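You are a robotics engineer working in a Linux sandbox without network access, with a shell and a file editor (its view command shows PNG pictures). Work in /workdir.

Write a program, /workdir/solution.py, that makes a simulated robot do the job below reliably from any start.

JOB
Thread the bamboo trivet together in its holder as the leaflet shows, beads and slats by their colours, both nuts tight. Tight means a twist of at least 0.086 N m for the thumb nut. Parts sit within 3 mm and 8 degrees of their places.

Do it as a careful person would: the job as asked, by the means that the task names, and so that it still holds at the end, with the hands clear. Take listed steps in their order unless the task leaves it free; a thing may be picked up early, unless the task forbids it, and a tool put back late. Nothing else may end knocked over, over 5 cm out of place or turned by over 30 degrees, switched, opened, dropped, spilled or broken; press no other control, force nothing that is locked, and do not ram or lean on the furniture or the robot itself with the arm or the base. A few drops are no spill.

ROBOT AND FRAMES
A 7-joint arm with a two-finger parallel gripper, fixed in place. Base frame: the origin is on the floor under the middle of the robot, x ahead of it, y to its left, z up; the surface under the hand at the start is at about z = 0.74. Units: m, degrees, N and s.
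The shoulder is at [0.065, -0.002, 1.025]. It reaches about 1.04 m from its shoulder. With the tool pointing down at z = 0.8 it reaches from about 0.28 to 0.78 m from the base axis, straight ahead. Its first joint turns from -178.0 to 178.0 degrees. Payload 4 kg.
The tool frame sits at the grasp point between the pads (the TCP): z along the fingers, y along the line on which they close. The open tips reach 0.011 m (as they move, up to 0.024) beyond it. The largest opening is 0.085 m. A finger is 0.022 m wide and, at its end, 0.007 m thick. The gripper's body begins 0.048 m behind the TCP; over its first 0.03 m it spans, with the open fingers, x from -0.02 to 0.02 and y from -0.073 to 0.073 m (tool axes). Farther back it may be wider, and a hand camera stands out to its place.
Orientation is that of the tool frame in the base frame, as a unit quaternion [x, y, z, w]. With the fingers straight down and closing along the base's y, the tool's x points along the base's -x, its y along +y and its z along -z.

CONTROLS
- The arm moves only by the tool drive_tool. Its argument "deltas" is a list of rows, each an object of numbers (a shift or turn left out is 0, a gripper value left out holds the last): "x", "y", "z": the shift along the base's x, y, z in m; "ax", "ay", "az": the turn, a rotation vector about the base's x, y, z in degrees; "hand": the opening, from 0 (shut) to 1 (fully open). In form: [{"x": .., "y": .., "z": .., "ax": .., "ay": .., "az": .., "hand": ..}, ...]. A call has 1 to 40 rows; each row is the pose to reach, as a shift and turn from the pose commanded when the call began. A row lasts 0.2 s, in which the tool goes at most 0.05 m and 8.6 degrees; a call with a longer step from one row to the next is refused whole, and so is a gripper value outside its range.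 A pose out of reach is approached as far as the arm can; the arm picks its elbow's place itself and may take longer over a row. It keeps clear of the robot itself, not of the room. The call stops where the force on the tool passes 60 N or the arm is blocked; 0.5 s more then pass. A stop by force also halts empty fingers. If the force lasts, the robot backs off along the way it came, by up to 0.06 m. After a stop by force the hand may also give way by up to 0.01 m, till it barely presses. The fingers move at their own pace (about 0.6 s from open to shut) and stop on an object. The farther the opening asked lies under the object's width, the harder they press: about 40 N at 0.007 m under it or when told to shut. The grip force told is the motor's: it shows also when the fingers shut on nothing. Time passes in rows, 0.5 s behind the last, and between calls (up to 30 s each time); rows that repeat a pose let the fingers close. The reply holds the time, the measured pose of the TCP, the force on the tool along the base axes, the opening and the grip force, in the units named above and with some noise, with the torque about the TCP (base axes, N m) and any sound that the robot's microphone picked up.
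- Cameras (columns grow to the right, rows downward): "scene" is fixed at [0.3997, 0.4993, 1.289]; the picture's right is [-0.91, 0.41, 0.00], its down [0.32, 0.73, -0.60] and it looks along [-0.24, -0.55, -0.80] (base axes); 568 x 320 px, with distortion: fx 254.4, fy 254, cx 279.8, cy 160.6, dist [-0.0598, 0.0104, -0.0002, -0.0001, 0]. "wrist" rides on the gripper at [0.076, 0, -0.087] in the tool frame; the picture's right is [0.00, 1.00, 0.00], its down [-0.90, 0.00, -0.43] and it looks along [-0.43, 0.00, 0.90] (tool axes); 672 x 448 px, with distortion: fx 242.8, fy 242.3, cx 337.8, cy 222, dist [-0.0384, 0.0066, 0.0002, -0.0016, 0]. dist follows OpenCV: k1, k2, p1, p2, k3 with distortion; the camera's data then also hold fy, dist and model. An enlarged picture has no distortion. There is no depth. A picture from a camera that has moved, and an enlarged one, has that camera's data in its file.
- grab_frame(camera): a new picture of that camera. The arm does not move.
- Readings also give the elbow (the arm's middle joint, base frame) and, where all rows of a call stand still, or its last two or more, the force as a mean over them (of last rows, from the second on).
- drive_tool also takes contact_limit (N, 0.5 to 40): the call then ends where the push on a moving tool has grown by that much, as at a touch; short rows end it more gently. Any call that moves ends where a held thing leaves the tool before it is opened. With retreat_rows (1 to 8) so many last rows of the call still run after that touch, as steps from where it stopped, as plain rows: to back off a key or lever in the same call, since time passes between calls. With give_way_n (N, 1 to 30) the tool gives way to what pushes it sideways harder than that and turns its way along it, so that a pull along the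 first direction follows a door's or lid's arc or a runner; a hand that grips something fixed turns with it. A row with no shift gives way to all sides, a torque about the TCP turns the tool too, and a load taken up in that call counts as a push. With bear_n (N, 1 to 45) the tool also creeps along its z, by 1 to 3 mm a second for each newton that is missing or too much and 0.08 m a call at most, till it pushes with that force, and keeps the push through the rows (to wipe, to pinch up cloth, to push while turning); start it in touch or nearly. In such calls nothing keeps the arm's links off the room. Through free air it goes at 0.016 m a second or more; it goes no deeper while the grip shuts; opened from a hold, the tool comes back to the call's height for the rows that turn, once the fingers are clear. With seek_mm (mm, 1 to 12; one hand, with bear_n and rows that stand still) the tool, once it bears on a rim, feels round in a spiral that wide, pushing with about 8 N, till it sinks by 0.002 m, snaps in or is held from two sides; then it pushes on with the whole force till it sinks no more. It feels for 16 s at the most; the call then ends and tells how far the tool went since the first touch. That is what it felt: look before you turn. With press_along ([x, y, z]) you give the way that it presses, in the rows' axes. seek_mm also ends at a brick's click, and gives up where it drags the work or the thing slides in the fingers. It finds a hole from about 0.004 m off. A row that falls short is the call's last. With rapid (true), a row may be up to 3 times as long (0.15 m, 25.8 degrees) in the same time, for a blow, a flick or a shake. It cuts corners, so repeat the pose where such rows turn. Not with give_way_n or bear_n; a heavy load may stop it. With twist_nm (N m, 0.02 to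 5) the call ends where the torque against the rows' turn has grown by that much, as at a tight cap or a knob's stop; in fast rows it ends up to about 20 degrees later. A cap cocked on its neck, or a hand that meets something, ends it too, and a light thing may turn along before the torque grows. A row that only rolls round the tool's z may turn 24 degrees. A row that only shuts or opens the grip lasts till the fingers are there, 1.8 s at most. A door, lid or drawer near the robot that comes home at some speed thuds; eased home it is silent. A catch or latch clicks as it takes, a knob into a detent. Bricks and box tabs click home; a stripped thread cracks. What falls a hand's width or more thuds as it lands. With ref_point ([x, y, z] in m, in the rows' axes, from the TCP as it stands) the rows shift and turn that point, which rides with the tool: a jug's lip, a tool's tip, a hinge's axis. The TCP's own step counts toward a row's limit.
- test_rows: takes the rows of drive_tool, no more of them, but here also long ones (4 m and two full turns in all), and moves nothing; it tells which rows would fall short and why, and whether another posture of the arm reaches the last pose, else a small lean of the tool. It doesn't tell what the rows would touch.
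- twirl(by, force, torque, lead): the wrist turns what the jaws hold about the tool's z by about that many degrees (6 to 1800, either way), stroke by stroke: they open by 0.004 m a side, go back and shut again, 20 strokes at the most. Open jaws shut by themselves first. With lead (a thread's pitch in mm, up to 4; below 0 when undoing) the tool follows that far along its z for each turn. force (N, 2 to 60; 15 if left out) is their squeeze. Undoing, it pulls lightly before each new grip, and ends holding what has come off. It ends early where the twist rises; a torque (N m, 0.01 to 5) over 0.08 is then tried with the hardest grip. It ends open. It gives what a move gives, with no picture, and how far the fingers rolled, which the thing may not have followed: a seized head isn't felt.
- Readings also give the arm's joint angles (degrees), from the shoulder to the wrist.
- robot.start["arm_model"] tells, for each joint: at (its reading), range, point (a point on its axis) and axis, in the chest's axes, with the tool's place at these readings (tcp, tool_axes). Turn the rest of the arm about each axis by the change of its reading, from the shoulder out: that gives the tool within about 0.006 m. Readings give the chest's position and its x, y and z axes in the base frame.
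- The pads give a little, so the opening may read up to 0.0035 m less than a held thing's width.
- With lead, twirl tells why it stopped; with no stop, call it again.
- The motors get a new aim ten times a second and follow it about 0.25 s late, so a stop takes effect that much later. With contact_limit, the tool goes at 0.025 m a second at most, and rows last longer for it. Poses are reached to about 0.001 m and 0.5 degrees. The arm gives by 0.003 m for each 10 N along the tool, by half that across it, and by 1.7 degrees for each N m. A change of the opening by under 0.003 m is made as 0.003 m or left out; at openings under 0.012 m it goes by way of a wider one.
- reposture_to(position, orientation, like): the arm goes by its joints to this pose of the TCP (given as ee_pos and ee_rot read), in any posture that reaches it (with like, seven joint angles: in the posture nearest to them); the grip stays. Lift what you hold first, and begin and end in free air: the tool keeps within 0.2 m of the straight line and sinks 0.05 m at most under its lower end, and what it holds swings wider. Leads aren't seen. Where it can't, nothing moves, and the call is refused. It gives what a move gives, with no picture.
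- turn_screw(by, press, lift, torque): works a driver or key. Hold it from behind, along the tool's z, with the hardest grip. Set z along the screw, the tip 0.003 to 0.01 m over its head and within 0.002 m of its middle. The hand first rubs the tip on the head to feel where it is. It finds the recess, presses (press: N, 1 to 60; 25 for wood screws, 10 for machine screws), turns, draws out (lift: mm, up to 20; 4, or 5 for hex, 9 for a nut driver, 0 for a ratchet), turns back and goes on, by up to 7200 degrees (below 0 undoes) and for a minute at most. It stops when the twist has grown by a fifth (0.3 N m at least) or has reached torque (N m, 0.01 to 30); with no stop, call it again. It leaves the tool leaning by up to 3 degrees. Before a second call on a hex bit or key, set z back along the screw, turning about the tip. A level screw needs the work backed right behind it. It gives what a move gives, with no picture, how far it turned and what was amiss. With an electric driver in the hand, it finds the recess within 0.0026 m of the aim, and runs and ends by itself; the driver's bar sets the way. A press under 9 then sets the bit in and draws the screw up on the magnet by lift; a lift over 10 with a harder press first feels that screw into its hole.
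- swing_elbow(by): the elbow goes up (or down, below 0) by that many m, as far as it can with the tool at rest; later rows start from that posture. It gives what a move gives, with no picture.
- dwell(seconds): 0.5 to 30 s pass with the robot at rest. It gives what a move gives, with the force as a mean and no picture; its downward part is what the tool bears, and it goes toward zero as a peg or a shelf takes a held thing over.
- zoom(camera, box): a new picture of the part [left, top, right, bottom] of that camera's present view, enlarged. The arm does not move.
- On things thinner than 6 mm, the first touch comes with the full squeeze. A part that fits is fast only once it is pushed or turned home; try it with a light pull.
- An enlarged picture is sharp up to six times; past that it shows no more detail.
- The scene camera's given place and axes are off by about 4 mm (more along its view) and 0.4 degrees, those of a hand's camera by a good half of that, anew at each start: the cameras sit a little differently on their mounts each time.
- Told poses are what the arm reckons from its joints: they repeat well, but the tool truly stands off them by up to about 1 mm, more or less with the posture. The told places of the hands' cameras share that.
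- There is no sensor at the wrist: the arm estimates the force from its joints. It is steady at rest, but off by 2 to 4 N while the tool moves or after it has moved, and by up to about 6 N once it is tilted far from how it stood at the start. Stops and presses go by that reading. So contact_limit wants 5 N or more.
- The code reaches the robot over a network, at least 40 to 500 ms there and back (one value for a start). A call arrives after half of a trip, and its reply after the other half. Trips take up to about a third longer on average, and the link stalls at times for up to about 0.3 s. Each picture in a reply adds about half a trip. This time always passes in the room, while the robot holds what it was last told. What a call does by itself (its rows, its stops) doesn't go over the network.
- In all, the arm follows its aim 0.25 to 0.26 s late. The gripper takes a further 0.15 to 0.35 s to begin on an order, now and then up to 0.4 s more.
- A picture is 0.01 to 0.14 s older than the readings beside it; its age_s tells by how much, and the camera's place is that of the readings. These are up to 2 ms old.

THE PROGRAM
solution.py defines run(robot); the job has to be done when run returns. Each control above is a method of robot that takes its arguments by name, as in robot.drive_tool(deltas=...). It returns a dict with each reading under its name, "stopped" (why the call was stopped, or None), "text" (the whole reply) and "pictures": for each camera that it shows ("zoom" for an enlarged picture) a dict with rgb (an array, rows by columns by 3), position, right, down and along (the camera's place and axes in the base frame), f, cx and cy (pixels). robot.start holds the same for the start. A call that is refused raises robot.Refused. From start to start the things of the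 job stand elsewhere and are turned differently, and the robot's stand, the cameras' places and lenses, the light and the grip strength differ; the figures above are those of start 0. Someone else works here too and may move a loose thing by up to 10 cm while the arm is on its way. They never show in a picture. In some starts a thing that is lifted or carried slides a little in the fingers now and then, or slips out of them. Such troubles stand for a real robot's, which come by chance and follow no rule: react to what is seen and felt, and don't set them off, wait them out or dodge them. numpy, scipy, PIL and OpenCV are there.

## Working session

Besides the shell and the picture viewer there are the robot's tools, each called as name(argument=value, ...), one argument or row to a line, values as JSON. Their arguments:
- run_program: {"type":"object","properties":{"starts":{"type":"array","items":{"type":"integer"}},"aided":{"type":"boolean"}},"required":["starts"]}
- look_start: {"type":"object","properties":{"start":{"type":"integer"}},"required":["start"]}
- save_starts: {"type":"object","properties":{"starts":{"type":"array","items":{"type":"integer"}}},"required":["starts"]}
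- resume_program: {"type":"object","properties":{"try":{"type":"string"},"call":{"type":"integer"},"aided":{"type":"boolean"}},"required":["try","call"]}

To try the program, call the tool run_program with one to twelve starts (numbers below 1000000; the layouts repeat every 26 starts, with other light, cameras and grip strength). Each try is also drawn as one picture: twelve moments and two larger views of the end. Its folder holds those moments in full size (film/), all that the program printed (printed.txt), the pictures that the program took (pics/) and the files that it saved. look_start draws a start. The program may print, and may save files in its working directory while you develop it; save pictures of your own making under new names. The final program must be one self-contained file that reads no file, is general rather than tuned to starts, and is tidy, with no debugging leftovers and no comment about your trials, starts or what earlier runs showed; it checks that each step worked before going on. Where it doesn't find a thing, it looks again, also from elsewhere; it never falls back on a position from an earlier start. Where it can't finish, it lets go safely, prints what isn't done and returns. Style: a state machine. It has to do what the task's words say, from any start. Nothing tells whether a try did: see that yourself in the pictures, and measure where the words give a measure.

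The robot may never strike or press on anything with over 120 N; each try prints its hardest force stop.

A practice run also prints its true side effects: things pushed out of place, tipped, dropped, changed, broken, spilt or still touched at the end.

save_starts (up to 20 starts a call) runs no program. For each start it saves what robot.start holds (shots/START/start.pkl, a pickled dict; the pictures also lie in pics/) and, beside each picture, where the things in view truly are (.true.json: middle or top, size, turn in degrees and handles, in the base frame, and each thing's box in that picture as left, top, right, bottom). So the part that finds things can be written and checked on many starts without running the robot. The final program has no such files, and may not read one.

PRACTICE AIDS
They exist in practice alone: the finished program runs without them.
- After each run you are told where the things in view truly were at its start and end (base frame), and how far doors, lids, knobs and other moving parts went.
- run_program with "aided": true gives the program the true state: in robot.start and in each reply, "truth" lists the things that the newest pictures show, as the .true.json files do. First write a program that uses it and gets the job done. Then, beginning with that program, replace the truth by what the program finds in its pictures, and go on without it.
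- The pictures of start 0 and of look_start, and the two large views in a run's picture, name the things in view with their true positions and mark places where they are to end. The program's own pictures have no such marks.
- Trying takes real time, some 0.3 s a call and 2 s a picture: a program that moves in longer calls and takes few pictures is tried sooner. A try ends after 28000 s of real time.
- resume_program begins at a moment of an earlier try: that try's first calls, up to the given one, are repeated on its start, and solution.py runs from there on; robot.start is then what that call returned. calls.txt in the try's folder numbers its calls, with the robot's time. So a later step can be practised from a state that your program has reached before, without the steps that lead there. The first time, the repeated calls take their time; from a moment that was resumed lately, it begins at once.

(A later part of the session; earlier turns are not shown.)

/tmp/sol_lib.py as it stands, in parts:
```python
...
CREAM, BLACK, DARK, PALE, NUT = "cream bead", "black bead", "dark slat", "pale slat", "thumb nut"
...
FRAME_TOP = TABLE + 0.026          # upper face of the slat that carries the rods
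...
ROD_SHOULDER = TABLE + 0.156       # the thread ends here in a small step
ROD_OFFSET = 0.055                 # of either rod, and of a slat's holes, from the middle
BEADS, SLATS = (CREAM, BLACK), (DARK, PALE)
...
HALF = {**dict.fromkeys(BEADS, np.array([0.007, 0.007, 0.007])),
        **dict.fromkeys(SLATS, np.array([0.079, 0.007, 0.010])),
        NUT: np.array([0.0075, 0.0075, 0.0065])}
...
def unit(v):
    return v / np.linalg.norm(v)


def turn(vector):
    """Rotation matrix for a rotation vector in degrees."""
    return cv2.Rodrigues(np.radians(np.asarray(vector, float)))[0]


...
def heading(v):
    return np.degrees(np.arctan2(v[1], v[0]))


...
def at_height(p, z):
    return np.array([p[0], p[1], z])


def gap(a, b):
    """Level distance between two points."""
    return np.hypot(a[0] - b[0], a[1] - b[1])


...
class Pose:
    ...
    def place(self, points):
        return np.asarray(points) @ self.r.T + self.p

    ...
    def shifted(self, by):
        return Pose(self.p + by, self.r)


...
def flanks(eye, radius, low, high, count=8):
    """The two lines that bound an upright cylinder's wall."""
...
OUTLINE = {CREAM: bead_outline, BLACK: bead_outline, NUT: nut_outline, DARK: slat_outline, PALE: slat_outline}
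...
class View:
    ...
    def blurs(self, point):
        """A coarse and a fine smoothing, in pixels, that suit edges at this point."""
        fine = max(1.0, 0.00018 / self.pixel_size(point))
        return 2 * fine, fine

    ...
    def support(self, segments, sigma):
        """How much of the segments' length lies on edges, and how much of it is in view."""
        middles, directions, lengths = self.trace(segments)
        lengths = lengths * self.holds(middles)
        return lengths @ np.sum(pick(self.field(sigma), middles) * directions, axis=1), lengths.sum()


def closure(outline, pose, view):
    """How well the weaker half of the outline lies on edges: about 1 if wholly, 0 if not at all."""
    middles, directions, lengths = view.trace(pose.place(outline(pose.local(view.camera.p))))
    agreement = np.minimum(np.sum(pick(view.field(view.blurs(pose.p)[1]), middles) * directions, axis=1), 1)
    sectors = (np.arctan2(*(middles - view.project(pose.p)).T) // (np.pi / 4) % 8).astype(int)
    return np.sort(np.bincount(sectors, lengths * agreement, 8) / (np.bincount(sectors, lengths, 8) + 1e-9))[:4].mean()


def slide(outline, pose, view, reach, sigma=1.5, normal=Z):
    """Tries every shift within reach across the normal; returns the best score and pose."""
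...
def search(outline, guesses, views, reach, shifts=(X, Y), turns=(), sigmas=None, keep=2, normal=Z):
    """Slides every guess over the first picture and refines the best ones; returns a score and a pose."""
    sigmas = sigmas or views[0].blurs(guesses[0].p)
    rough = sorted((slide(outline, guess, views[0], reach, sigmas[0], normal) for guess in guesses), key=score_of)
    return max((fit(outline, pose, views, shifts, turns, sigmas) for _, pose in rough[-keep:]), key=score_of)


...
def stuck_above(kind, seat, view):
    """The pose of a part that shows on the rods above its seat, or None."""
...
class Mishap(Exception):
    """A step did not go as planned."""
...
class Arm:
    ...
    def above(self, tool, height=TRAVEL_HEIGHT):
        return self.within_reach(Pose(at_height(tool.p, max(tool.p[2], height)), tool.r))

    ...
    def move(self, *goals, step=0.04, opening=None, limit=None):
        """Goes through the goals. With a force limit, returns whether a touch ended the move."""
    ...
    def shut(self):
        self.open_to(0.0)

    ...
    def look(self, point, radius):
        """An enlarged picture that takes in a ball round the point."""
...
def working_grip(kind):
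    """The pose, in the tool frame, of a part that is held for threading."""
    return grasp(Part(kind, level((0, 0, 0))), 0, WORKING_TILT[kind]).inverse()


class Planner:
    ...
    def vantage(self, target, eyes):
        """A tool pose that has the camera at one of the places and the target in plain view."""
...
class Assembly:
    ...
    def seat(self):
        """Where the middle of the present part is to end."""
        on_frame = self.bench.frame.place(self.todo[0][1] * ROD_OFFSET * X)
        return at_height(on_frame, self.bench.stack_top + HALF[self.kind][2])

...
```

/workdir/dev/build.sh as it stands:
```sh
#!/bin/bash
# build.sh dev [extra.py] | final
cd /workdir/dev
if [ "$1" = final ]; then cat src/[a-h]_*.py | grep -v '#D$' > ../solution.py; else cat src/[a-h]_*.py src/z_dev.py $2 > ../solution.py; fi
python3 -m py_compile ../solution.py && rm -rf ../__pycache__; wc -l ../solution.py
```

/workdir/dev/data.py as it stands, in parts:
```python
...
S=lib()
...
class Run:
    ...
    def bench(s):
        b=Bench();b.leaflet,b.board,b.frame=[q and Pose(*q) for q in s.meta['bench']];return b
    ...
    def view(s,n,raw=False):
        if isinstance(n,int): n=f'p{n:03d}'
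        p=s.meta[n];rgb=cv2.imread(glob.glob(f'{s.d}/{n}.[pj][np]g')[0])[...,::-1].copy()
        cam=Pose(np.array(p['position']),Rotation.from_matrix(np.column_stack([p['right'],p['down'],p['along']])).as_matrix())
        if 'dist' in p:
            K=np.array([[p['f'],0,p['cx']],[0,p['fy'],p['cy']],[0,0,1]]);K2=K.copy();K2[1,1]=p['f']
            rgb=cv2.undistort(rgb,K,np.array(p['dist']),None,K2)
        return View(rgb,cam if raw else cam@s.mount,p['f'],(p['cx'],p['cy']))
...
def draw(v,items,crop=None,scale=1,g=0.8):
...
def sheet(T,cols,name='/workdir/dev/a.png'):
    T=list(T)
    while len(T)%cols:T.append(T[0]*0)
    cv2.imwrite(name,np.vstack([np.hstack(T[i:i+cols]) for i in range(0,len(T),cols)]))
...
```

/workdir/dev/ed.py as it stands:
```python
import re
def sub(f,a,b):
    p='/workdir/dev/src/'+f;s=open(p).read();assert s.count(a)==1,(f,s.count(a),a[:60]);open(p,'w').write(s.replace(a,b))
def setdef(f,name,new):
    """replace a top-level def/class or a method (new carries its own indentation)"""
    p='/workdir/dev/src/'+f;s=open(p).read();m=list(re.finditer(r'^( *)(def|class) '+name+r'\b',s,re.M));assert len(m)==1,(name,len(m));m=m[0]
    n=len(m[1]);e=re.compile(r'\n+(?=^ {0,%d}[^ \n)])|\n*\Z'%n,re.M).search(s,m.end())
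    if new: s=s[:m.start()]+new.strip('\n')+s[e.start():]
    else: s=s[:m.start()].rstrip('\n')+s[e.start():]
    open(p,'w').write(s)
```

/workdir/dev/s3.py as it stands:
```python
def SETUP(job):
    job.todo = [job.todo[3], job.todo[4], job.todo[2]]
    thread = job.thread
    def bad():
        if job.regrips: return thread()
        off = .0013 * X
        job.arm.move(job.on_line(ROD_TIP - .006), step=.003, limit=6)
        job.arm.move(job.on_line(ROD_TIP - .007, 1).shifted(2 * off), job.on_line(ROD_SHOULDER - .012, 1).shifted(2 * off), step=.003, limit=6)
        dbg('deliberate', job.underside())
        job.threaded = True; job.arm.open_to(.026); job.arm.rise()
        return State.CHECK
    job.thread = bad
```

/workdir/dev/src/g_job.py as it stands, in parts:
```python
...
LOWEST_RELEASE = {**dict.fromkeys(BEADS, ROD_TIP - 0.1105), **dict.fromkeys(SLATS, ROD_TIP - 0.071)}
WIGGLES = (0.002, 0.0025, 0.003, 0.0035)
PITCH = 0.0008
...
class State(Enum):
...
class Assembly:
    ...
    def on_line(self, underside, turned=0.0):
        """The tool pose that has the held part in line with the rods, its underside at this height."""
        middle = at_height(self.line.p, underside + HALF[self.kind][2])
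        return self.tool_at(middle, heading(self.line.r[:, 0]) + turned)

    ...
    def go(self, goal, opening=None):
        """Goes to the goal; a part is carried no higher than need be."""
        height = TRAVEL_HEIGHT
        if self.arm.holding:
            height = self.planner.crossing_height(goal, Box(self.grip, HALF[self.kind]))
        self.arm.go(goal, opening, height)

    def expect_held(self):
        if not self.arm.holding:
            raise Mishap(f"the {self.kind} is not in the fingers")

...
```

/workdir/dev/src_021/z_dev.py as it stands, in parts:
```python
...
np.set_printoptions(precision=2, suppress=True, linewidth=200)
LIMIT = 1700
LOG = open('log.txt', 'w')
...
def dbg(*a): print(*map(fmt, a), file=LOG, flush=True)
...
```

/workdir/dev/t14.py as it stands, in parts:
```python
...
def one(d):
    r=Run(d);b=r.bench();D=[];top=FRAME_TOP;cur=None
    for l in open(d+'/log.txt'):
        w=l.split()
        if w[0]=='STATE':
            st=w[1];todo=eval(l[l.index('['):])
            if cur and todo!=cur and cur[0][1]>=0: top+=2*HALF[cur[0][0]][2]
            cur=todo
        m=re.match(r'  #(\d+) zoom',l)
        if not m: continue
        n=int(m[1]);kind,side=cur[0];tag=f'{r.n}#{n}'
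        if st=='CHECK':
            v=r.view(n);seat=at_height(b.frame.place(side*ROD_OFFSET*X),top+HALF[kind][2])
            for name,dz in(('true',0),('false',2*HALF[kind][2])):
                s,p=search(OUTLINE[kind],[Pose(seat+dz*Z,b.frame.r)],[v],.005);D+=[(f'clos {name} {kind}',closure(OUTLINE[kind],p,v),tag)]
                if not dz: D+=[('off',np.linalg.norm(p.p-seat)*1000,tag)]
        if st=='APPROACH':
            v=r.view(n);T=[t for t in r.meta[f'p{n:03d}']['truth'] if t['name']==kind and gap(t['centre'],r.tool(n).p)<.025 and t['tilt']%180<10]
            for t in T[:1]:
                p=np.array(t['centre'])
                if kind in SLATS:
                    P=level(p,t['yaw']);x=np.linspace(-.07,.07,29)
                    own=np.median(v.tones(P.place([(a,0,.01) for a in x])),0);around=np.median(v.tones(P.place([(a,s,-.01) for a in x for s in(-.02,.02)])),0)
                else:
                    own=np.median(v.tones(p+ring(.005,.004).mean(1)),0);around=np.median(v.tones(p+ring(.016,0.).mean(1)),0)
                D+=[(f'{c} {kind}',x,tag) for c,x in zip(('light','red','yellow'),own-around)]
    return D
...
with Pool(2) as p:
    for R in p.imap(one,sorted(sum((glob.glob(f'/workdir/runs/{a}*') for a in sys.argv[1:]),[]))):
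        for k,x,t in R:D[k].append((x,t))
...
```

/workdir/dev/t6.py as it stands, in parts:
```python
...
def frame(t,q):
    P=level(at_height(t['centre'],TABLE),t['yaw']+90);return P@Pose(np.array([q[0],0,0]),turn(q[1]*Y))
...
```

View /workdir/dev/a.png

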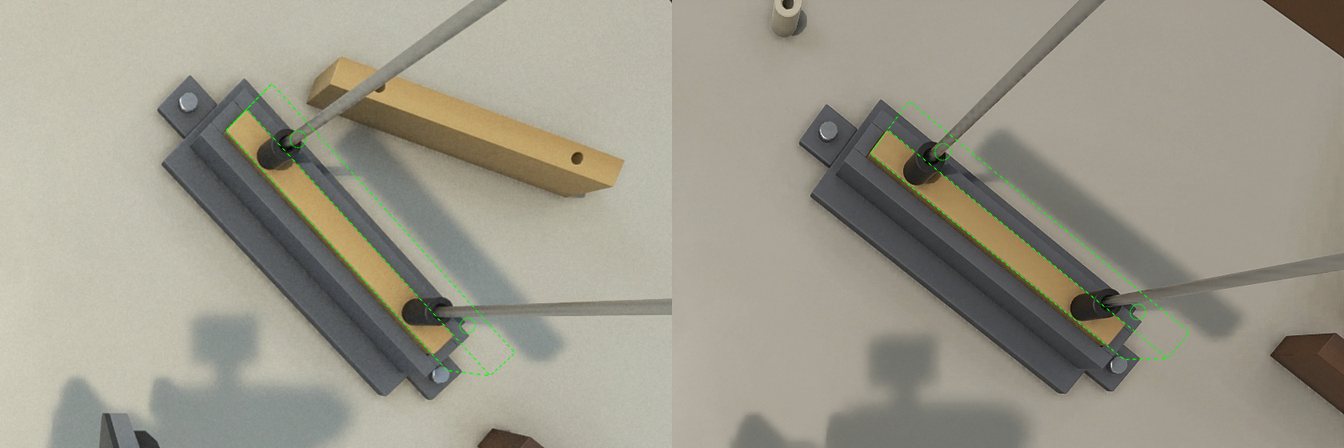

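```bash
cd /workdir/dev && cat > t15.py <<'E'
from data import *
import re,collections
from multiprocessing import Pool
cv2.setNumThreads(1);S.dbg=lambda *a:0
def bare(view,middle,half):
    across=unit(np.cross(middle-view.camera.p,Z));lines=flanks(view.camera.p-middle,.0025,-half,half);sig=view.blurs(middle)[1]
    A=np.array([[np.divide(*np.add(view.support(l+middle+s*across,sig),(0,1e-6))) for l in lines] for s in np.linspace(-.003,.003,41)])
    return A.min(1).max(),A.mean(1).max()
def rods(kind,seat): return [seat.place(s*ROD_OFFSET*X) for s in((1,-1) if kind in SLATS else (0,))]
def one(d):
    r=Run(d);b=r.bench();D=[];top=FRAME_TOP;cur=None;pn=0
    for l in open(d+'/log.txt'):
        w=l.split()
        if w[0]=='STATE':
            st=w[1];todo=eval(l[l.index('['):])
            if cur and todo!=cur and cur[0][1]>=0: top+=2*HALF[cur[0][0]][2]
            cur=todo
        m=re.match(r'  #(\d+) zoom',l)
        if not m: continue
        n=int(m[1]);kind,side=cur[0];tag=f'{d[14:17]}_{r.n}#{n}';first=n>pn+1;pn=n
        if st=='CHECK' and first:
            v=r.view(n);seat=Pose(at_height(b.frame.place(side*ROD_OFFSET*X),top+HALF[kind][2]),b.frame.r)
            there=any(t['name']==kind and np.linalg.norm(t['centre']-seat.p)<.005 for t in r.meta[f'p{n:03d}']['truth'])
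            cases=[('T' if there else 'REALF',kind,seat)]
            if there and kind in SLATS and top<.87: cases+=[('F',CREAM,Pose(p+.017*Z,seat.r)) for p in rods(kind,seat)]
            if there and kind in BEADS: cases+=[('F2',kind,seat.shifted(.014*Z))]
            for name,k,s in cases:
                B=np.array([bare(v,p,HALF[k][2]-.002) for p in rods(k,s)]).max(0);p=search(OUTLINE[k],[s],[v],.005)[1]
                D+=[(f'min {name} {k}',B[0],tag),(f'mean {name} {k}',B[1],tag),(f'clos {name} {k}',closure(OUTLINE[k],p,v),tag),(f'off {name} {k}',gap(p.p,s.p)*1000,tag)]
    return D
D=collections.defaultdict(list)
with Pool(2) as p:
    for R in p.imap(one,sorted(sum((glob.glob(f'/workdir/runs/{a}*') for a in sys.argv[1:]),[]))):
        for k,x,t in R:D[k].append((x,t))
for k in sorted(D):
    v=sorted(D[k]);print(k,len(v),np.percentile([x for x,_ in v],[0,3,10,50,90,97,100]),v[0][1],v[-1][1])
E
python3 t15.py 021 023
```

```text
clos F cream bead 74 [-0.1  -0.07 -0.05  0.01  0.08  0.11  0.13] 021_1#233 021_5#82
clos F2 black bead 56 [-0.09 -0.06 -0.03  0.01  0.09  0.14  0.18] 021_8#273 021_11#183
clos F2 cream bead 48 [-0.12 -0.08 -0.05 -0.    0.13  0.14  0.18] 021_3#191 021_1#209
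clos REALF dark slat 2 [0.33 0.33 0.34 0.35 0.37 0.37 0.37] 023_9#132 023_15#102
clos REALF pale slat 2 [0.04 0.04 0.04 0.04 0.04 0.04 0.04] 021_4#180 021_4#183
clos T black bead 56 [0.35 0.41 0.45 0.49 0.53 0.55 0.56] 021_1#115 021_4#304
clos T cream bead 48 [0.36 0.41 0.43 0.49 0.56 0.57 0.57] 021_17#43 021_8#186
clos T dark slat 26 [0.41 0.45 0.55 0.71 0.84 0.86 0.87] 021_17#87 021_14#263
clos T pale slat 23 [0.76 0.79 0.82 0.87 0.91 0.92 0.94] 021_17#161 021_7#176
clos T thumb nut 24 [0.58 0.59 0.6  0.65 0.72 0.74 0.75] 021_1#361 021_11#436
mean F cream bead 74 [0.25 0.3  0.35 0.49 0.63 0.67 0.75] 021_8#230 021_14#88
mean F2 black bead 56 [0.37 0.58 0.65 0.82 0.93 0.96 1.  ] 021_17#132 021_2#144
mean F2 cream bead 48 [0.57 0.68 0.72 0.84 0.93 0.95 0.97] 021_1#186 021_2#70
mean REALF dark slat 2 [0.68 0.68 0.69 0.71 0.74 0.74 0.74] 023_15#102 023_9#132
mean REALF pale slat 2 [0.57 0.58 0.59 0.65 0.72 0.73 0.74] 021_4#183 021_4#180
mean T black bead 56 [0.   0.02 0.05 0.16 0.45 0.49 0.5 ] 021_4#280 021_7#105
mean T cream bead 48 [0.   0.01 0.02 0.09 0.51 0.56 0.61] 021_8#186 021_17#211
mean T dark slat 26 [-0.04  0.    0.03  0.08  0.15  0.16  0.18] 021_10#88 021_8#90
mean T pale slat 23 [-0.02 -0.02 -0.    0.05  0.1   0.11  0.11] 021_7#311 021_14#335
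mean T thumb nut 24 [0.   0.03 0.07 0.18 0.29 0.37 0.38] 021_2#363 021_17#367
min F cream bead 74 [0.1  0.19 0.22 0.38 0.53 0.59 0.65] 021_11#286 021_2#171
min F2 black bead 56 [0.2  0.51 0.6  0.78 0.9  0.94 0.96] 021_17#132 021_2#144
min F2 cream bead 48 [0.51 0.62 0.67 0.8  0.89 0.92 0.96] 021_1#186 021_2#70
min REALF dark slat 2 [0.57 0.57 0.58 0.62 0.66 0.67 0.67] 023_15#102 023_9#132
min REALF pale slat 2 [0.53 0.54 0.55 0.63 0.71 0.72 0.73] 021_4#183 021_4#180
min T black bead 56 [-0.11 -0.06 -0.05  0.02  0.1   0.13  0.13] 021_3#140 021_17#112
min T cream bead 48 [-0.07 -0.06 -0.03  0.02  0.15  0.17  0.19] 021_3#45 021_2#70
min T dark slat 26 [-0.07 -0.05 -0.02  0.04  0.12  0.12  0.13] 021_10#88 021_3#87
min T pale slat 23 [-0.05 -0.04 -0.03  0.03  0.09  0.09  0.1 ] 021_1#303 021_1#165
min T thumb nut 24 [-0.05 -0.04 -0.03  0.04  0.1   0.14  0.19] 021_2#363 021_12#442
off F cream bead 74 [3.8  4.17 4.48 5.94 7.07 7.71 8.14] 021_12#88 021_5#259
off F2 black bead 56 [0.7  1.34 3.06 5.62 7.38 7.78 8.2 ] 023_16#71 021_10#132
off F2 cream bead 48 [0.24 0.4  0.87 4.62 7.29 8.07 8.29] 021_8#46 021_11#42
off REALF dark slat 2 [7.89 7.9  7.92 8.02 8.13 8.15 8.15] 023_15#102 023_9#132
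off REALF pale slat 2 [5.01 5.06 5.17 5.79 6.42 6.53 6.57] 021_4#180 021_4#183
off T black bead 56 [0.14 0.35 0.79 1.66 3.22 3.62 4.18] 021_14#282 021_17#112
off T cream bead 48 [0.13 0.36 0.67 1.94 3.19 3.66 4.12] 021_10#176 021_17#43
off T dark slat 26 [0.46 0.52 0.74 1.82 3.61 3.96 4.47] 021_2#96 021_17#87
off T pale slat 23 [0.34 0.41 0.67 1.64 3.21 3.68 4.49] 021_3#404 021_17#161
off T thumb nut 24 [0.56 0.57 0.73 1.66 2.79 3.2  3.41] 021_10#384 021_17#367
```

```bash
cd /workdir/dev && cat > e3.py <<'E'
from ed import *
setdef('d_find.py','is_seated','''
def bareness(view, middle, half):
    """How well both edges of a rod show over a stretch with about this middle and half length."""
    across, sigma = unit(np.cross(middle - view.camera.p, Z)), view.blurs(middle)[1]
    lines = flanks(view.camera.p - middle, 0.0025, -half, half)
    sums = np.array([[view.support(line + middle + shift * across, sigma) for line in lines]
                     for shift in np.linspace(-0.004, 0.004, 55)])
    return np.max(np.min(sums[..., 0] / np.maximum(sums[..., 1], 1), axis=1))


def is_seated(kind, seat, view):
    """Whether a part's outline shows at its seat, and the rods are covered there."""
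    pose = search(OUTLINE[kind], [seat], [view], 0.005)[1]
    bare = max(bareness(view, seat.place(side * ROD_OFFSET * X), HALF[kind][2] - 0.002)
               for side in ((1, -1) if kind in SLATS else (0,)))
    dbg('seat', closure(OUTLINE[kind], pose, view), bare, gap(pose.p, seat.p) * 1000)  #D
    return closure(OUTLINE[kind], pose, view) > 0.28 and bare < 0.3 and gap(pose.p, seat.p) < 0.007
''')
E
python3 e3.py; cat > s4.py <<'E'
def SETUP(job):
    done = job.step_done
    def step_done():
        state = done()
        if job.todo:
            dbg('NEXT', job.kind)
            is_seated(job.kind, Pose(job.seat, job.bench.frame.r), job.arm.look(job.seat, HALF[job.kind][0] + 0.015))
        return state
    job.step_done = step_done
E
./build.sh dev s3.py
```

```text
1575 ../solution.py
```

run_program(
  starts=[9,15],
  aided=true,
)

```text
start 9: the program ran to its end; ended at 298 s after 143 calls; force stops 0; side effects: none; picture: runs/024_start9/film.png
truly, at the start (base frame, m): cream bead middle [0.715, 0.125, 0.747], turned -68.0 degrees; cream bead middle [0.613, 0.011, 0.747], turned 37.0 degrees; dark slat middle [0.549, -0.409, 0.75], turned -82.0 degrees; black bead middle [0.59, 0.23, 0.755], turned 0.0 degrees; black bead middle [0.647, 0.09, 0.747], turned 55.0 degrees; pale slat middle [0.453, -0.397, 0.75], turned -89.0 degrees; cream bead middle [0.635, 0.23, 0.755], turned 0.0 degrees; cream bead middle [0.562, 0.11, 0.747], turned 155.0 degrees; dark slat middle [0.605, -0.387, 0.75], turned 85.0 degrees; black bead middle [0.48, 0.276, 0.747], turned 144.0 degrees; black bead middle [0.424, 0.008, 0.747], turned -152.0 degrees; pale slat middle [0.629, -0.184, 0.75], turned 116.0 degrees; thumb nut middle [0.5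, 0.23, 0.754], turned 0.0 degrees; thumb nut middle [0.374, 0.117, 0.746], turned 18.0 degrees; bead board middle [0.59, 0.205, 0.747], turned -90.0 degrees; trivet frame middle [0.54, -0.175, 0.827], turned -90.0 degrees
truly, at the end (base frame, m): cream bead middle [0.715, 0.125, 0.747], turned -68.0 degrees; cream bead middle [0.613, 0.011, 0.747], turned 37.0 degrees; dark slat middle [0.549, -0.409, 0.75], turned -82.0 degrees; black bead middle [0.59, 0.23, 0.755], turned 0.0 degrees; black bead middle [0.54, -0.23, 0.773], turned 56.0 degrees; pale slat middle [0.453, -0.397, 0.75], turned -89.0 degrees; cream bead middle [0.635, 0.23, 0.755], turned 0.0 degrees; cream bead middle [0.562, 0.11, 0.747], turned 155.0 degrees; dark slat middle [0.539, -0.175, 0.79], turned 90.0 degrees; black bead middle [0.48, 0.276, 0.747], turned 144.0 degrees; black bead middle [0.54, -0.119, 0.773], turned -147.0 degrees; pale slat middle [0.629, -0.184, 0.75], turned 116.0 degrees; thumb nut middle [0.5, 0.23, 0.754], turned 0.0 degrees; thumb nut middle [0.374, 0.117, 0.746], turned 18.0 degrees; trivet frame middle [0.54, -0.175, 0.827], turned -90.0 degrees
The trivet is threaded and both nuts are tight.

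start 15: the program ran to its end; ended at 187 s after 104 calls; force stops 0; side effects: none; picture: runs/024_start15/film.png
truly, at the start (base frame, m): cream bead middle [0.647, 0.183, 0.755], turned -17.0 degrees; cream bead middle [0.74, 0.116, 0.747], turned -29.0 degrees; dark slat middle [0.556, -0.402, 0.75], turned -104.0 degrees; black bead middle [0.561, 0.209, 0.755], turned -17.0 degrees; black bead middle [0.523, 0.05, 0.747], turned -48.0 degrees; pale slat middle [0.382, -0.448, 0.75], turned 116.0 degrees; cream bead middle [0.604, 0.196, 0.755], turned -17.0 degrees; cream bead middle [0.572, -0.067, 0.747], turned 155.0 degrees; dark slat middle [0.608, -0.479, 0.75], turned -89.0 degrees; black bead middle [0.516, 0.238, 0.755], turned 106.0 degrees; black bead middle [0.49, 0.167, 0.755], turned -108.0 degrees; pale slat middle [0.709, -0.386, 0.75], turned 32.0 degrees; thumb nut middle [0.457, 0.254, 0.754], turned 89.0 degrees; thumb nut middle [0.463, 0.205, 0.754], turned 83.0 degrees; trivet frame middle [0.54, -0.225, 0.827], turned -90.0 degrees
truly, at the end (base frame, m): cream bead middle [0.647, 0.183, 0.755], turned -17.0 degrees; cream bead middle [0.74, 0.116, 0.747], turned -29.0 degrees; dark slat middle [0.54, -0.225, 0.79], turned -90.0 degrees; black bead middle [0.54, -0.17, 0.773], turned -3.0 degrees; black bead middle [0.54, -0.28, 0.773], turned -49.0 degrees; pale slat middle [0.382, -0.448, 0.75], turned 116.0 degrees; cream bead middle [0.604, 0.196, 0.755], turned -17.0 degrees; cream bead middle [0.572, -0.067, 0.747], turned 155.0 degrees; dark slat middle [0.608, -0.479, 0.75], turned -89.0 degrees; black bead middle [0.516, 0.238, 0.755], turned 106.0 degrees; black bead middle [0.49, 0.167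, 0.755], turned -108.0 degrees; pale slat middle [0.709, -0.386, 0.75], turned 32.0 degrees; thumb nut middle [0.457, 0.254, 0.754], turned 89.0 degrees; thumb nut middle [0.463, 0.205, 0.754], turned 83.0 degrees; trivet frame middle [0.54, -0.225, 0.827], turned -90.0 degrees
The trivet is threaded and both nuts are tight.
```

```bash
cd /workdir/dev && for s in 9 15; do echo == $s; grep -E "^(STATE (REGRIP)|seat|stuck|deliberate|caught|let go|MISHAP)" ../runs/024_start$s/log.txt | cut -c1-70 | tr '\n' ';'; echo; done; tail -22 ../runs/024_start9/log.txt | cut -c1-125; python3 stats.py 023 024 | grep -E "^(repos|q[0-9]|w )"; ./build.sh dev s4.py; sed -i 's/^LIMIT = 1700/LIMIT = 2200/' src/z_dev.py; ./build.sh dev s4.py
```

```text
== 9
deliberate 0.8954;seat 0.4858 -0.0269 1.416;deliberate 0.8962;seat 0.4806 0.07766 3.329;deliberate 0.8911;seat 0.1516 0.7162 4.875;stuck? 0.3542 [-1.87  0.57 11.  ];STATE REGRIP [('dark slat', 0)];let go -1.1;seat 0.5927 0.1613 1.807;
== 15
deliberate 0.8951;seat 0.5053 0.03928 1.69;deliberate 0.8955;seat 0.498 -0.02625 1.096;deliberate 0.8942;seat 0.8644 0.09108 3.055;
seat 0.1516 0.7162 4.875
  #130 zoom
stuck? 0.3542 [-1.87  0.57 11.  ]
STATE REGRIP [('dark slat', 0)]
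  #131 263.1 drive 4 [369.2, -124.4, 993.9] [44.3, 19.9, -0.3] F [1.2, 0.8, -0.1] w 0.04 0 q [-28, 4, 12, 116, -24, 60, 97]
  #132 268.8 drive 22 [538.8, -175.4, 993.8] [-90.0, -0.2, -0.0] F [0.7, 0.7, -0.2] w 0.03 0 q [-5, 30, 25, 77, -13, 75, -59]
  #133 274.7 drive 25 [539.0, -175.6, 877.0] [-89.8, -0.2, 0.0] F [0.4, 2.6, 0.6] w 0.03 0.2 q [-6, 37, 23, 88, -16, 57, -55]
  #134 276.7 drive 9 [540.1, -175.6, 864.7] [-89.8, 0.2, 0.5] F [0.7, -0.2, 0.5] w 0.03 0.1 q [-6, 38, 22, 89, -17, 55, -55] 
  #135 278.6 drive 3 [538.7, -175.3, 864.4] [-89.8, 0.3, -0.0] F [1.4, 0.6, -1.9] w 0.0104 24.7 q [-6, 38, 23, 89, -16, 55, -
STATE THREAD [('dark slat', 0)]
  #136 281.3 drive 9 [537.0, -175.1, 836.9] [-90.2, -0.1, -0.6] F [1.1, 1.0, -1.1] w 0.0104 25.5 q [-6, 40, 22, 90, -18, 52, 
let go -1.1
  #137 283.2 drive 3 [537.9, -175.0, 837.4] [-90.2, -0.1, -0.4] F [0.8, 0.9, -0.7] w 0.026 0 q [-6, 40, 22, 90, -18, 52, -55]
  #138 285.2 drive 5 [537.6, -175.0, 994.2] [-90.2, -0.1, -0.4] F [1.4, 1.9, -0.6] w 0.026 0 q [-5, 30, 25, 76, -13, 75, -59]
STATE CHECK [('dark slat', 0)]
  #139 291.1 drive 22 [369.5, -124.1, 994.0] [43.9, 20.2, -0.2] F [0.1, 1.0, 0.9] w 0.04 0.1 q [-29, 4, 11, 116, -24, 60, 98]
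  #140 292.8 drive 4 [369.4, -124.4, 881.2] [44.4, 19.8, 0.0] F [-0.1, 0.8, 0.4] w 0.04 0.1 q [-32, 16, 9, 127, -36, 40, 114]
  #141 zoom
seat 0.5927 0.1613 1.807
STATE RETIRE []
  #142 295.2 drive 4 [369.9, -124.6, 994.3] [44.5, 19.7, -0.2] F [-0.4, 0.5, 0.6] w 0.04 0.1 q [-29, 4, 11, 115, -23, 60, 97]
  #143 297.9 drive 9 [369.1, -175.5, 1023.6] [-0.1, 25.0, -0.1] F [1.1, -1.3, 0.2] w 0.04 0 q [-31, -4, 12, 121, -22, 46, 56]
q2 448 [ 0.  5. 25. 52. 65.] 16#94 9#114
q3 448 [ 0.  3. 21. 42. 83.] 15#1 15#59
q5 448 [ 0.  2. 18. 42. 73.] 15#34 9#99
q7 448 [  0.  13.  57.  97. 136.] 16#26 9#89
repos ALIGN 8 [1.8  2.08 3.8  5.   5.  ] 9#66 15#60
repos APPROACH 2 [8.9  8.93 9.05 9.17 9.2 ] 9#80 9#83
repos CHECK 4 [1.5  1.53 1.9  2.34 2.4 ] 13#69 16#45
repos RETIRE 1 [6.4 6.4 6.4 6.4 6.4] 13#101 13#101
repos SURVEY 4 [2.2  2.32 2.8  5.31 6.3 ] 9#31 9#40
w black bead 12 [13.2  13.5  13.85 14.1  14.1 ] 16#55 15#56
w dark slat 6 [14.   14.   14.05 14.1  14.1 ] 16#78 15#84
1572 ../solution.py
1572 ../solution.py
```

```bash
cd /workdir/dev && python3 - <<'E'
from data import *
S.dbg=print
r=Run('024_start9');b=r.bench();seat=Pose(at_height(b.frame.p,.79),b.frame.r);v=r.view(130)
print([(t['name'],t['centre'],t['yaw'],t['tilt']) for t in r.meta['p130']['truth'] if 'dark' in t['name']])
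p=stuck_above(DARK,seat,v)
it=[(slat_outline,p)] if p else []
for sl in (-4,0,4):
    g=Pose(at_height(seat.p,.902),turn(sl*seat.r[:,1])@seat.r)
    print(sl,slide(slat_outline,g,v,.002,2.)[0],end=' ');s,q=search(slat_outline,[g],[v],.002,turns=[seat.r[:,1]]);print(s,closure(slat_outline,q,v))
    if sl==0: it.append((slat_outline,g,(0,0,255)))
sheet([draw(v,it,scale=1.5)],1)
E
```

```text
[('dark slat', [0.549, -0.409, 0.75], -82.0, 0), ('dark slat', [0.54, -0.175, 0.902], 91.0, 4)]
stuck? 0.3548153322018743 [-1.91  0.36 11.  ]
-4 0.0045997994020581245 0.1648029530498055 0.0
0 0.026696359738707542 1.0601788741985088 0.0
4 0.05982063338160515 1.058484387187757 0.0
```

View /workdir/dev/a.png

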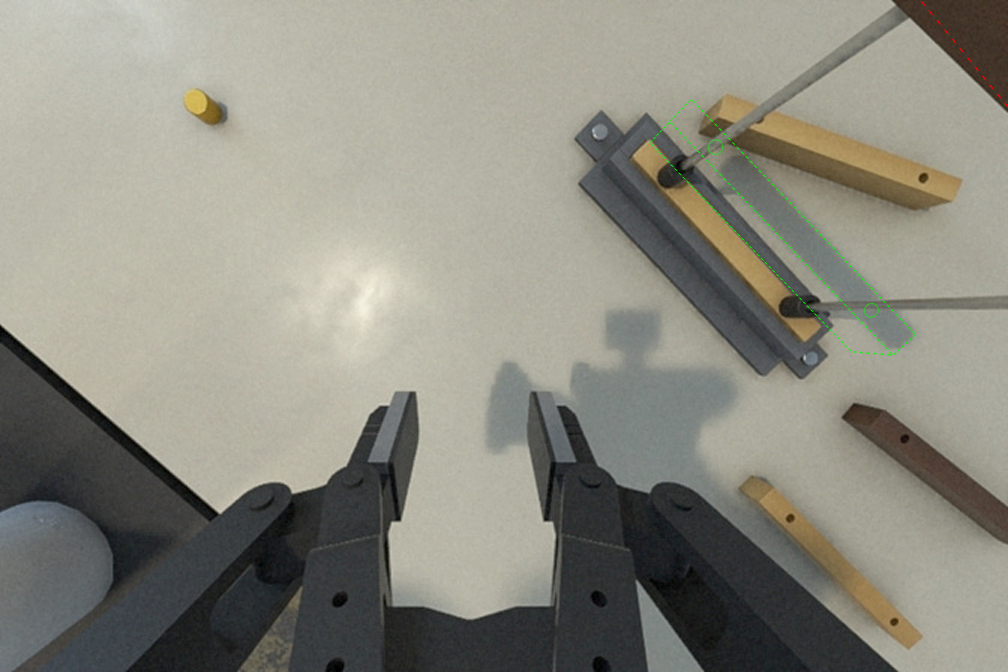

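```bash
cd /workdir/dev && cat > e4.py <<'E'
from ed import *
setdef('d_find.py','stuck_above','')
setdef('d_find.py','is_seated','''
def shows_on_rods(kind, expected, view):
    """Whether a part's outline shows near this pose, and the rods are covered there."""
    pose = search(OUTLINE[kind], [expected], [view], 0.005)[1]
    bare = max(bareness(view, expected.place(side * ROD_OFFSET * X), HALF[kind][2] - 0.002)
               for side in ((1, -1) if kind in SLATS else (0,)))
    least = {PALE: 0.5, NUT: 0.38}.get(kind, 0.28)
    dbg('seat', closure(OUTLINE[kind], pose, view), bare, gap(pose.p, expected.p) * 1000)  #D
    return closure(OUTLINE[kind], pose, view) > least and bare < 0.3 and gap(pose.p, expected.p) < 0.007
''')
setdef('g_job.py','check','''
    def side_look(self, place, sides):
        eyes = [place + 0.16 * turn(side * Z) @ X + up * Z for up in (0.2, 0.26, 0.32) for side in sides]
        self.go(self.planner.vantage(place, eyes), 0.04)
        return self.arm.look(place, HALF[self.kind][0] + 0.015)

    def check(self):
        """Looks from the side whether the part sits in its place, or else has stuck at the step."""
        kind, seat = self.kind, Pose(self.seat, self.bench.frame.r)
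        step = at_height(seat.p, ROD_SHOULDER + HALF[kind][2])
        stuck = [Pose(step - ROD_OFFSET * np.radians(abs(slant)) * Z, seat.r @ turn(slant * Y))
                 for slant in ((0, 4, -4) if kind in SLATS else (0,))]
        for sides in ((150, 120, 30), (-30, 30, 0), (-150, 180, 60)):
            if shows_on_rods(kind, seat, self.side_look(seat.p, sides)):
                return State.TIGHTEN if kind == NUT and not self.tight else self.step_done()
            if kind != NUT and self.regrips < 4:
                view = self.side_look(step, sides)
                if any(shows_on_rods(kind, pose, view) for pose in stuck):
                    return State.REGRIP
        self.line, self.threaded, self.tight = None, False, False
        raise Mishap(f"the {kind} is not on the rods")
''')
setdef('g_job.py','regrip','''
    def regrip(self):
        """Takes hold of a part that has stuck at the step."""
        self.regrips += 1
        self.grip, self.threaded = working_grip(self.kind), True
        tool = self.on_line(ROD_SHOULDER - 0.001)
        self.go(self.arm.above(tool), 0.03)
        self.arm.move(tool, step=0.005, limit=8)
        self.arm.shut()
        self.expect_held()
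        return State.THREAD
''')
E
python3 e4.py; sed -i 's/is_seated/shows_on_rods/' s4.py; sed -i 's/job.todo = \[job.todo\[3\], job.todo\[4\], job.todo\[2\]\]/job.todo = [job.todo[2], job.todo[5], job.todo[8]]/' s3.py; head -3 s3.py; ./build.sh dev s3.py
```

```text
def SETUP(job):
    job.todo = [job.todo[2], job.todo[5], job.todo[8]]
    thread = job.thread
1568 ../solution.py
```

run_program(
  starts=[9,13],
  aided=true,
)

```text
start 9: the program ran to its end; ended at 746 s after 386 calls; force stops 0; side effects: none; picture: runs/025_start9/film.png
truly, at the start (base frame, m): cream bead middle [0.715, 0.125, 0.747], turned -68.0 degrees; cream bead middle [0.613, 0.011, 0.747], turned 37.0 degrees; dark slat middle [0.549, -0.409, 0.75], turned -82.0 degrees; black bead middle [0.59, 0.23, 0.755], turned 0.0 degrees; black bead middle [0.647, 0.09, 0.747], turned 55.0 degrees; pale slat middle [0.453, -0.397, 0.75], turned -89.0 degrees; cream bead middle [0.635, 0.23, 0.755], turned 0.0 degrees; cream bead middle [0.562, 0.11, 0.747], turned 155.0 degrees; dark slat middle [0.605, -0.387, 0.75], turned 85.0 degrees; black bead middle [0.48, 0.276, 0.747], turned 144.0 degrees; black bead middle [0.424, 0.008, 0.747], turned -152.0 degrees; pale slat middle [0.629, -0.184, 0.75], turned 116.0 degrees; thumb nut middle [0.5, 0.23, 0.754], turned 0.0 degrees; thumb nut middle [0.374, 0.117, 0.746], turned 18.0 degrees; bead board middle [0.59, 0.205, 0.747], turned -90.0 degrees; trivet frame middle [0.54, -0.175, 0.827], turned -90.0 degrees
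truly, at the end (base frame, m): cream bead middle [0.715, 0.125, 0.747], turned -68.0 degrees; cream bead middle [0.613, 0.011, 0.747], turned 37.0 degrees; dark slat middle [0.54, -0.175, 0.776], turned -90.0 degrees; black bead middle [0.59, 0.23, 0.755], turned 0.0 degrees; black bead middle [0.647, 0.09, 0.747], turned 55.0 degrees; pale slat middle [0.453, -0.397, 0.75], turned -89.0 degrees; cream bead middle [0.635, 0.23, 0.755], turned 0.0 degrees; cream bead middle [0.562, 0.11, 0.747], turned 155.0 degrees; dark slat middle [0.54, -0.175, 0.796], turned 90.0 degrees; black bead middle [0.48, 0.276, 0.747], turned 144.0 degrees; black bead middle [0.424, 0.008, 0.747], turned -152.0 degrees; pale slat middle [0.629, -0.184, 0.75], turned 116.0 degrees; thumb nut middle [0.5, 0.23, 0.754], turned 0.0 degrees; thumb nut middle [0.374, 0.117, 0.746], turned 18.0 degrees; trivet frame middle [0.54, -0.175, 0.827], turned -90.0 degrees
check: the dark slat is not on the rods
check: the dark slat is not on the rods
choose: no dark slat was found within reach
choose: no dark slat was found within reach
choose: no dark slat was found within reach
choose: no dark slat was found within reach
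choose: no dark slat was found within reach
choose: no dark slat was found within reach
choose: no dark slat was found within reach
choose: no dark slat was found within reach
choose: no dark slat was found within reach
choose: no dark slat was found within reach
Not done: dark slat, pale slat, dark slat.

start 13: the program ran to its end; ended at 163 s after 101 calls; force stops 0; side effects: none; picture: runs/025_start13/film.png
truly, at the start (base frame, m): cream bead middle [0.696, 0.179, 0.755], turned 95.0 degrees; cream bead middle [0.676, 0.127, 0.755], turned 41.0 degrees; dark slat middle [0.557, -0.383, 0.75], turned -73.0 degrees; black bead middle [0.639, 0.213, 0.755], turned 163.0 degrees; black bead middle [0.593, 0.173, 0.755], turned -24.0 degrees; pale slat middle [0.47, -0.345, 0.75], turned -91.0 degrees; cream bead middle [0.694, 0.396, 0.747], turned 126.0 degrees; cream bead middle [0.633, 0.128, 0.755], turned -27.0 degrees; dark slat middle [0.622, -0.34, 0.75], turned 89.0 degrees; black bead middle [0.537, 0.263, 0.755], turned -168.0 degrees; black bead middle [0.536, 0.179, 0.755], turned -115.0 degrees; pale slat middle [0.751, -0.276, 0.75], turned 54.0 degrees; thumb nut middle [0.339, 0.216, 0.746], turned -53.0 degrees; thumb nut middle [0.496, 0.303, 0.746], turned 51.0 degrees; trivet frame middle [0.54, -0.125, 0.827], turned -90.0 degrees; bead board middle [0.604, 0.171, 0.747], turned -117.0 degrees
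truly, at the end (base frame, m): cream bead middle [0.696, 0.179, 0.755], turned 95.0 degrees; cream bead middle [0.676, 0.127, 0.755], turned 41.0 degrees; dark slat middle [0.54, -0.125, 0.776], turned -90.0 degrees; black bead middle [0.639, 0.213, 0.755], turned 163.0 degrees; black bead middle [0.593, 0.173, 0.755], turned -24.0 degrees; pale slat middle [0.539, -0.125, 0.796], turned -90.0 degrees; cream bead middle [0.694, 0.396, 0.747], turned 126.0 degrees; cream bead middle [0.633, 0.128, 0.755], turned -27.0 degrees; dark slat middle [0.54, -0.125, 0.816], turned 90.0 degrees; black bead middle [0.537, 0.263, 0.755], turned -168.0 degrees; black bead middle [0.536, 0.179, 0.755], turned -115.0 degrees; pale slat middle [0.751, -0.276, 0.75], turned 54.0 degrees; thumb nut middle [0.339, 0.216, 0.746], turned -53.0 degrees; thumb nut middle [0.496, 0.303, 0.746], turned 51.0 degrees; trivet frame middle [0.54, -0.125, 0.827], turned -90.0 degrees
The trivet is threaded and both nuts are tight.
```

```bash
cd /workdir/dev && for s in 9 13; do echo == $s; grep -E "^(STATE (REGRIP)|seat|stuck|deliberate|caught|let go|MISHAP)" ../runs/025_start$s/log.txt | cut -c1-70 | tr '\n' ';'; echo; done
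```

```text
== 9
deliberate 0.892;seat 0.4602 0.6689 0.855;seat 0.08863 0.1121 0.9271;seat 0.7911 0.05121 1.366;STATE REGRIP [('dark slat', 0)];caught 0.8902;caught 0.8786;let go -0.2;seat 0.1014 -0.0006245 1.31;seat 0.02266 0.5166 3.846;seat 0.04448 0.6642 0.4772;seat 0.005685 0.6815 7.294;seat 0.07064 0.1333 0.5094;seat -0.03857 0.4714 4.151;seat -0.006001 0.4765 5.786;seat -0.02192 0.8098 5.549;seat 0.05146 0.01506 2.044;seat 0.03149 0.5882 5.941;seat 0.0382 0.8108 2.688;seat 0.02758 0.8118 2.966;MISHAP the dark slat is not on the rods;caught 0.8918;caught 0.8728;let go 0.3;seat 0.1212 0.04738 2.253;seat -0.002493 0.5432 6.089;seat 0.06173 0.6757 5.233;seat -0.02384 0.8194 7.144;seat 0.176 0.07466 1.733;seat -0.1067 0.442 5.336;seat -0.06925 0.4987 5.356;seat 0.01404 0.8176 3.839;seat 0.1128 0.05524 2.814;seat 0.02772 0.7059 3.404;seat 0.007567 0.8836 3.046;seat 0.006424 0.8004 1.655;MISHAP the dark slat is not on the rods;MISHAP no dark slat was found within reach;MISHAP no dark slat was found within reach;MISHAP no dark slat was found within reach;MISHAP no dark slat was found within reach;MISHAP no dark slat was found within reach;MISHAP no dark slat was found within reach;MISHAP no dark slat was found within reach;MISHAP no dark slat was found within reach;MISHAP no dark slat was found within reach;MISHAP no dark slat was found within reach;
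== 13
deliberate 0.8937;seat 0.7804 0.04898 2.273;deliberate 0.8952;seat 0.8232 0.005947 1.097;deliberate 0.8958;seat 0.8454 0.0299 3.019;
```

```bash
cd /workdir/dev && grep -n -B1 -E "^seat (0.1014|0.07064|0.05146)" ../runs/025_start9/log.txt | cut -c1-100; python3 - <<'E'
from data import *
import re
S.dbg=print
r=Run('025_start9');b=r.bench();seat=Pose(at_height(b.frame.p,.776),b.frame.r)
L=open(r.d+'/log.txt').read().split('\n');T=[]
for i,l in enumerate(L):
    if re.match(r'seat (0.1014|0.07064)',l):
        n=int(re.match(r'  #(\d+)',L[i-1])[1]);v=r.view(n);s,p=search(slat_outline,[seat],[v],.005);T.append(draw(v,[(slat_outline,p)]))
        print(n,s,heading(seat.r[:,0]),[(t['name'],t['centre'],t['yaw'],t['tilt']) for t in r.meta[f'p{n:03d}']['truth'] if gap(t['centre'],seat.p)<.02])
sheet(T,2)
E
grep -A14 "STATE REGRIP" ../runs/025_start9/log.txt | cut -c1-118
```

```text
95-  #66 zoom
96:seat 0.1014 -0.0006245 1.31
--
105-  #72 zoom
106:seat 0.07064 0.1333 0.5094
--
115-  #78 zoom
116:seat 0.05146 0.01506 2.044
66 0.3101326408389666 90.05562662731693 [('dark slat', [0.54, -0.175, 0.78], -90.0, 3), ('trivet frame', [0.54, -0.175, 0.827], -90.0, 0)]
72 0.38712267211128487 90.05562662731693 [('dark slat', [0.54, -0.175, 0.78], -90.0, 3), ('trivet frame', [0.54, -0.175, 0.827], -90.0, 0)]
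STATE REGRIP [('dark slat', 0)]
  #54 109.9 drive 18 [539.8, -175.4, 994.2] [-90.1, -0.1, 0.1] F [1.2, 0.9, -0.5] w 0.03 0.2 q [-18, 29, 3, 76, -1, 73
  #55 114 drive 16 [538.8, -174.7, 921.9] [-90.0, -0.1, 0.1] F [0.9, 0.3, 1.7] w 0.03 0 q [-18, 33, 3, 84, -2, 62, -68
  #56 115.9 drive 3 [538.8, -174.7, 921.9] [-90.0, -0.1, 0.1] F [1.1, 0.3, 1.5] w 0.014 30.7 q [-18, 33, 3, 84, -2, 62
STATE THREAD [('dark slat', 0)]
  #57 117.7 drive 25 [538.8, -174.8, 917.2] [-90.0, -0.2, -0.0] F [1.5, 0.6, 0.1] w 0.014 30 q [-18, 33, 3, 84, -2, 61
caught 0.8902
  #58 122.6 drive 20 [538.8, -174.9, 915.5] [-89.8, 0.2, -0.0] F [0.3, 1.8, -0.8] w 0.014 29.7 q [-18, 33, 3, 84, -2, 
  #59 124.5 drive 24 [539.1, -174.8, 905.6] [-89.8, 0.2, -0.0] F [-0.7, 2.7, 0.4] w 0.014 29.5 q [-18, 34, 3, 85, -2, 
caught 0.8786
  #60 129.4 drive 20 [538.5, -175.0, 903.8] [-89.8, 0.2, -0.0] F [0.2, 0.5, -0.8] w 0.014 30.4 q [-17, 34, 3, 86, -2, 
  #61 134.3 drive 20 [538.8, -174.9, 837.8] [-89.8, 0.2, -0.0] F [1.0, 1.6, 0.6] w 0.014 29.8 q [-17, 39, 3, 90, -3, 5
let go -0.2
  #62 136.2 drive 3 [538.9, -174.9, 837.9] [-90.3, 0.2, 0.1] F [0.8, 1.6, 0.4] w 0.026 0 q [-17, 39, 4, 90, -3, 50, -6
  #63 138 drive 5 [539.0, -175.0, 994.7] [-90.3, 0.2, 0.1] F [-0.7, 0.1, 0.4] w 0.026 0 q [-16, 29, 5, 76, -2, 73, -67
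```

View /workdir/dev/a.png

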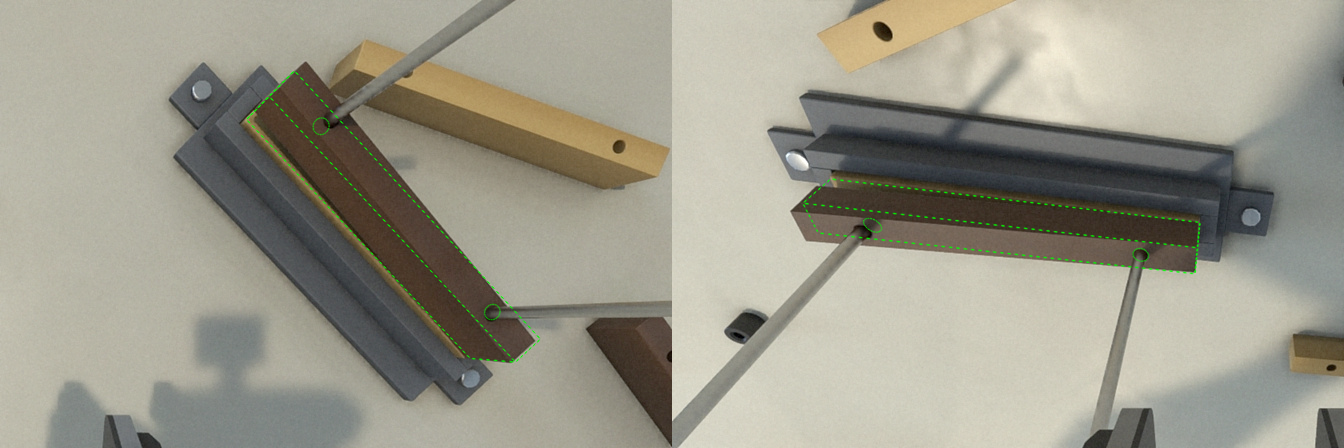

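```bash
cd /workdir/dev && cat > e5.py <<'E'
from ed import *
setdef('d_find.py','shows_on_rods','''
def rods_covered(kind, expected, view):
    """Whether the rods are hidden where a part in this pose would be."""
    return all(bareness(view, expected.place(side * ROD_OFFSET * X), HALF[kind][2] - 0.002) < 0.27
               for side in ((1, -1) if kind in SLATS else (0,)))


def shows_on_rods(kind, expected, view):
    """Whether a part's outline shows near this pose, and it hides the rods."""
    pose = search(OUTLINE[kind], [expected], [view], 0.005)[1]
    dbg('seat', closure(OUTLINE[kind], pose, view), max(bareness(view, expected.place(side * ROD_OFFSET * X), HALF[kind][2] - 0.002) for side in ((1, -1) if kind in SLATS else (0,))), gap(pose.p, expected.p) * 1000)  #D
    return (closure(OUTLINE[kind], pose, view) > {PALE: 0.5, NUT: 0.38}.get(kind, 0.28)
            and gap(pose.p, expected.p) < 0.007 and rods_covered(kind, expected, view))
''')
setdef('g_job.py','check','''
    def check(self):
        """Looks from the side whether the part sits in its place, or else has stuck at the step."""
        kind, seat = self.kind, Pose(self.seat, self.bench.frame.r)
        step = at_height(seat.p, ROD_SHOULDER + HALF[kind][2])
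        stuck = [Pose(step - ROD_OFFSET * np.radians(abs(slant)) * Z, seat.r @ turn(slant * Y))
                 for slant in ((0, 4, -4) if kind in SLATS else (0,))]
        covered = kind != NUT
        for sides in ((150, 120, 30), (-30, 30, 0), (-150, 180, 60)):
            view = self.side_look(seat.p, sides)
            if shows_on_rods(kind, seat, view):
                return State.TIGHTEN if kind == NUT and not self.tight else self.step_done()
            covered = covered and rods_covered(kind, seat, view)
            if kind != NUT and self.regrips < 4:
                view = self.side_look(step, sides)
                if any(shows_on_rods(kind, pose, view) for pose in stuck):
                    return State.REGRIP
        if covered or self.tight:
            return self.step_done()
        self.line, self.threaded = None, False
        raise Mishap(f"the {kind} is not on the rods")
''')
sub('g_job.py','WIGGLES = (0.002, 0.0025, 0.003, 0.0035)','WIGGLES = (0.002, 0.002, 0.0025, 0.003, 0.0035, 0.002)')
E
python3 e5.py; ./build.sh dev s4.py; cp -r src src_026
```

```text
1574 ../solution.py
```

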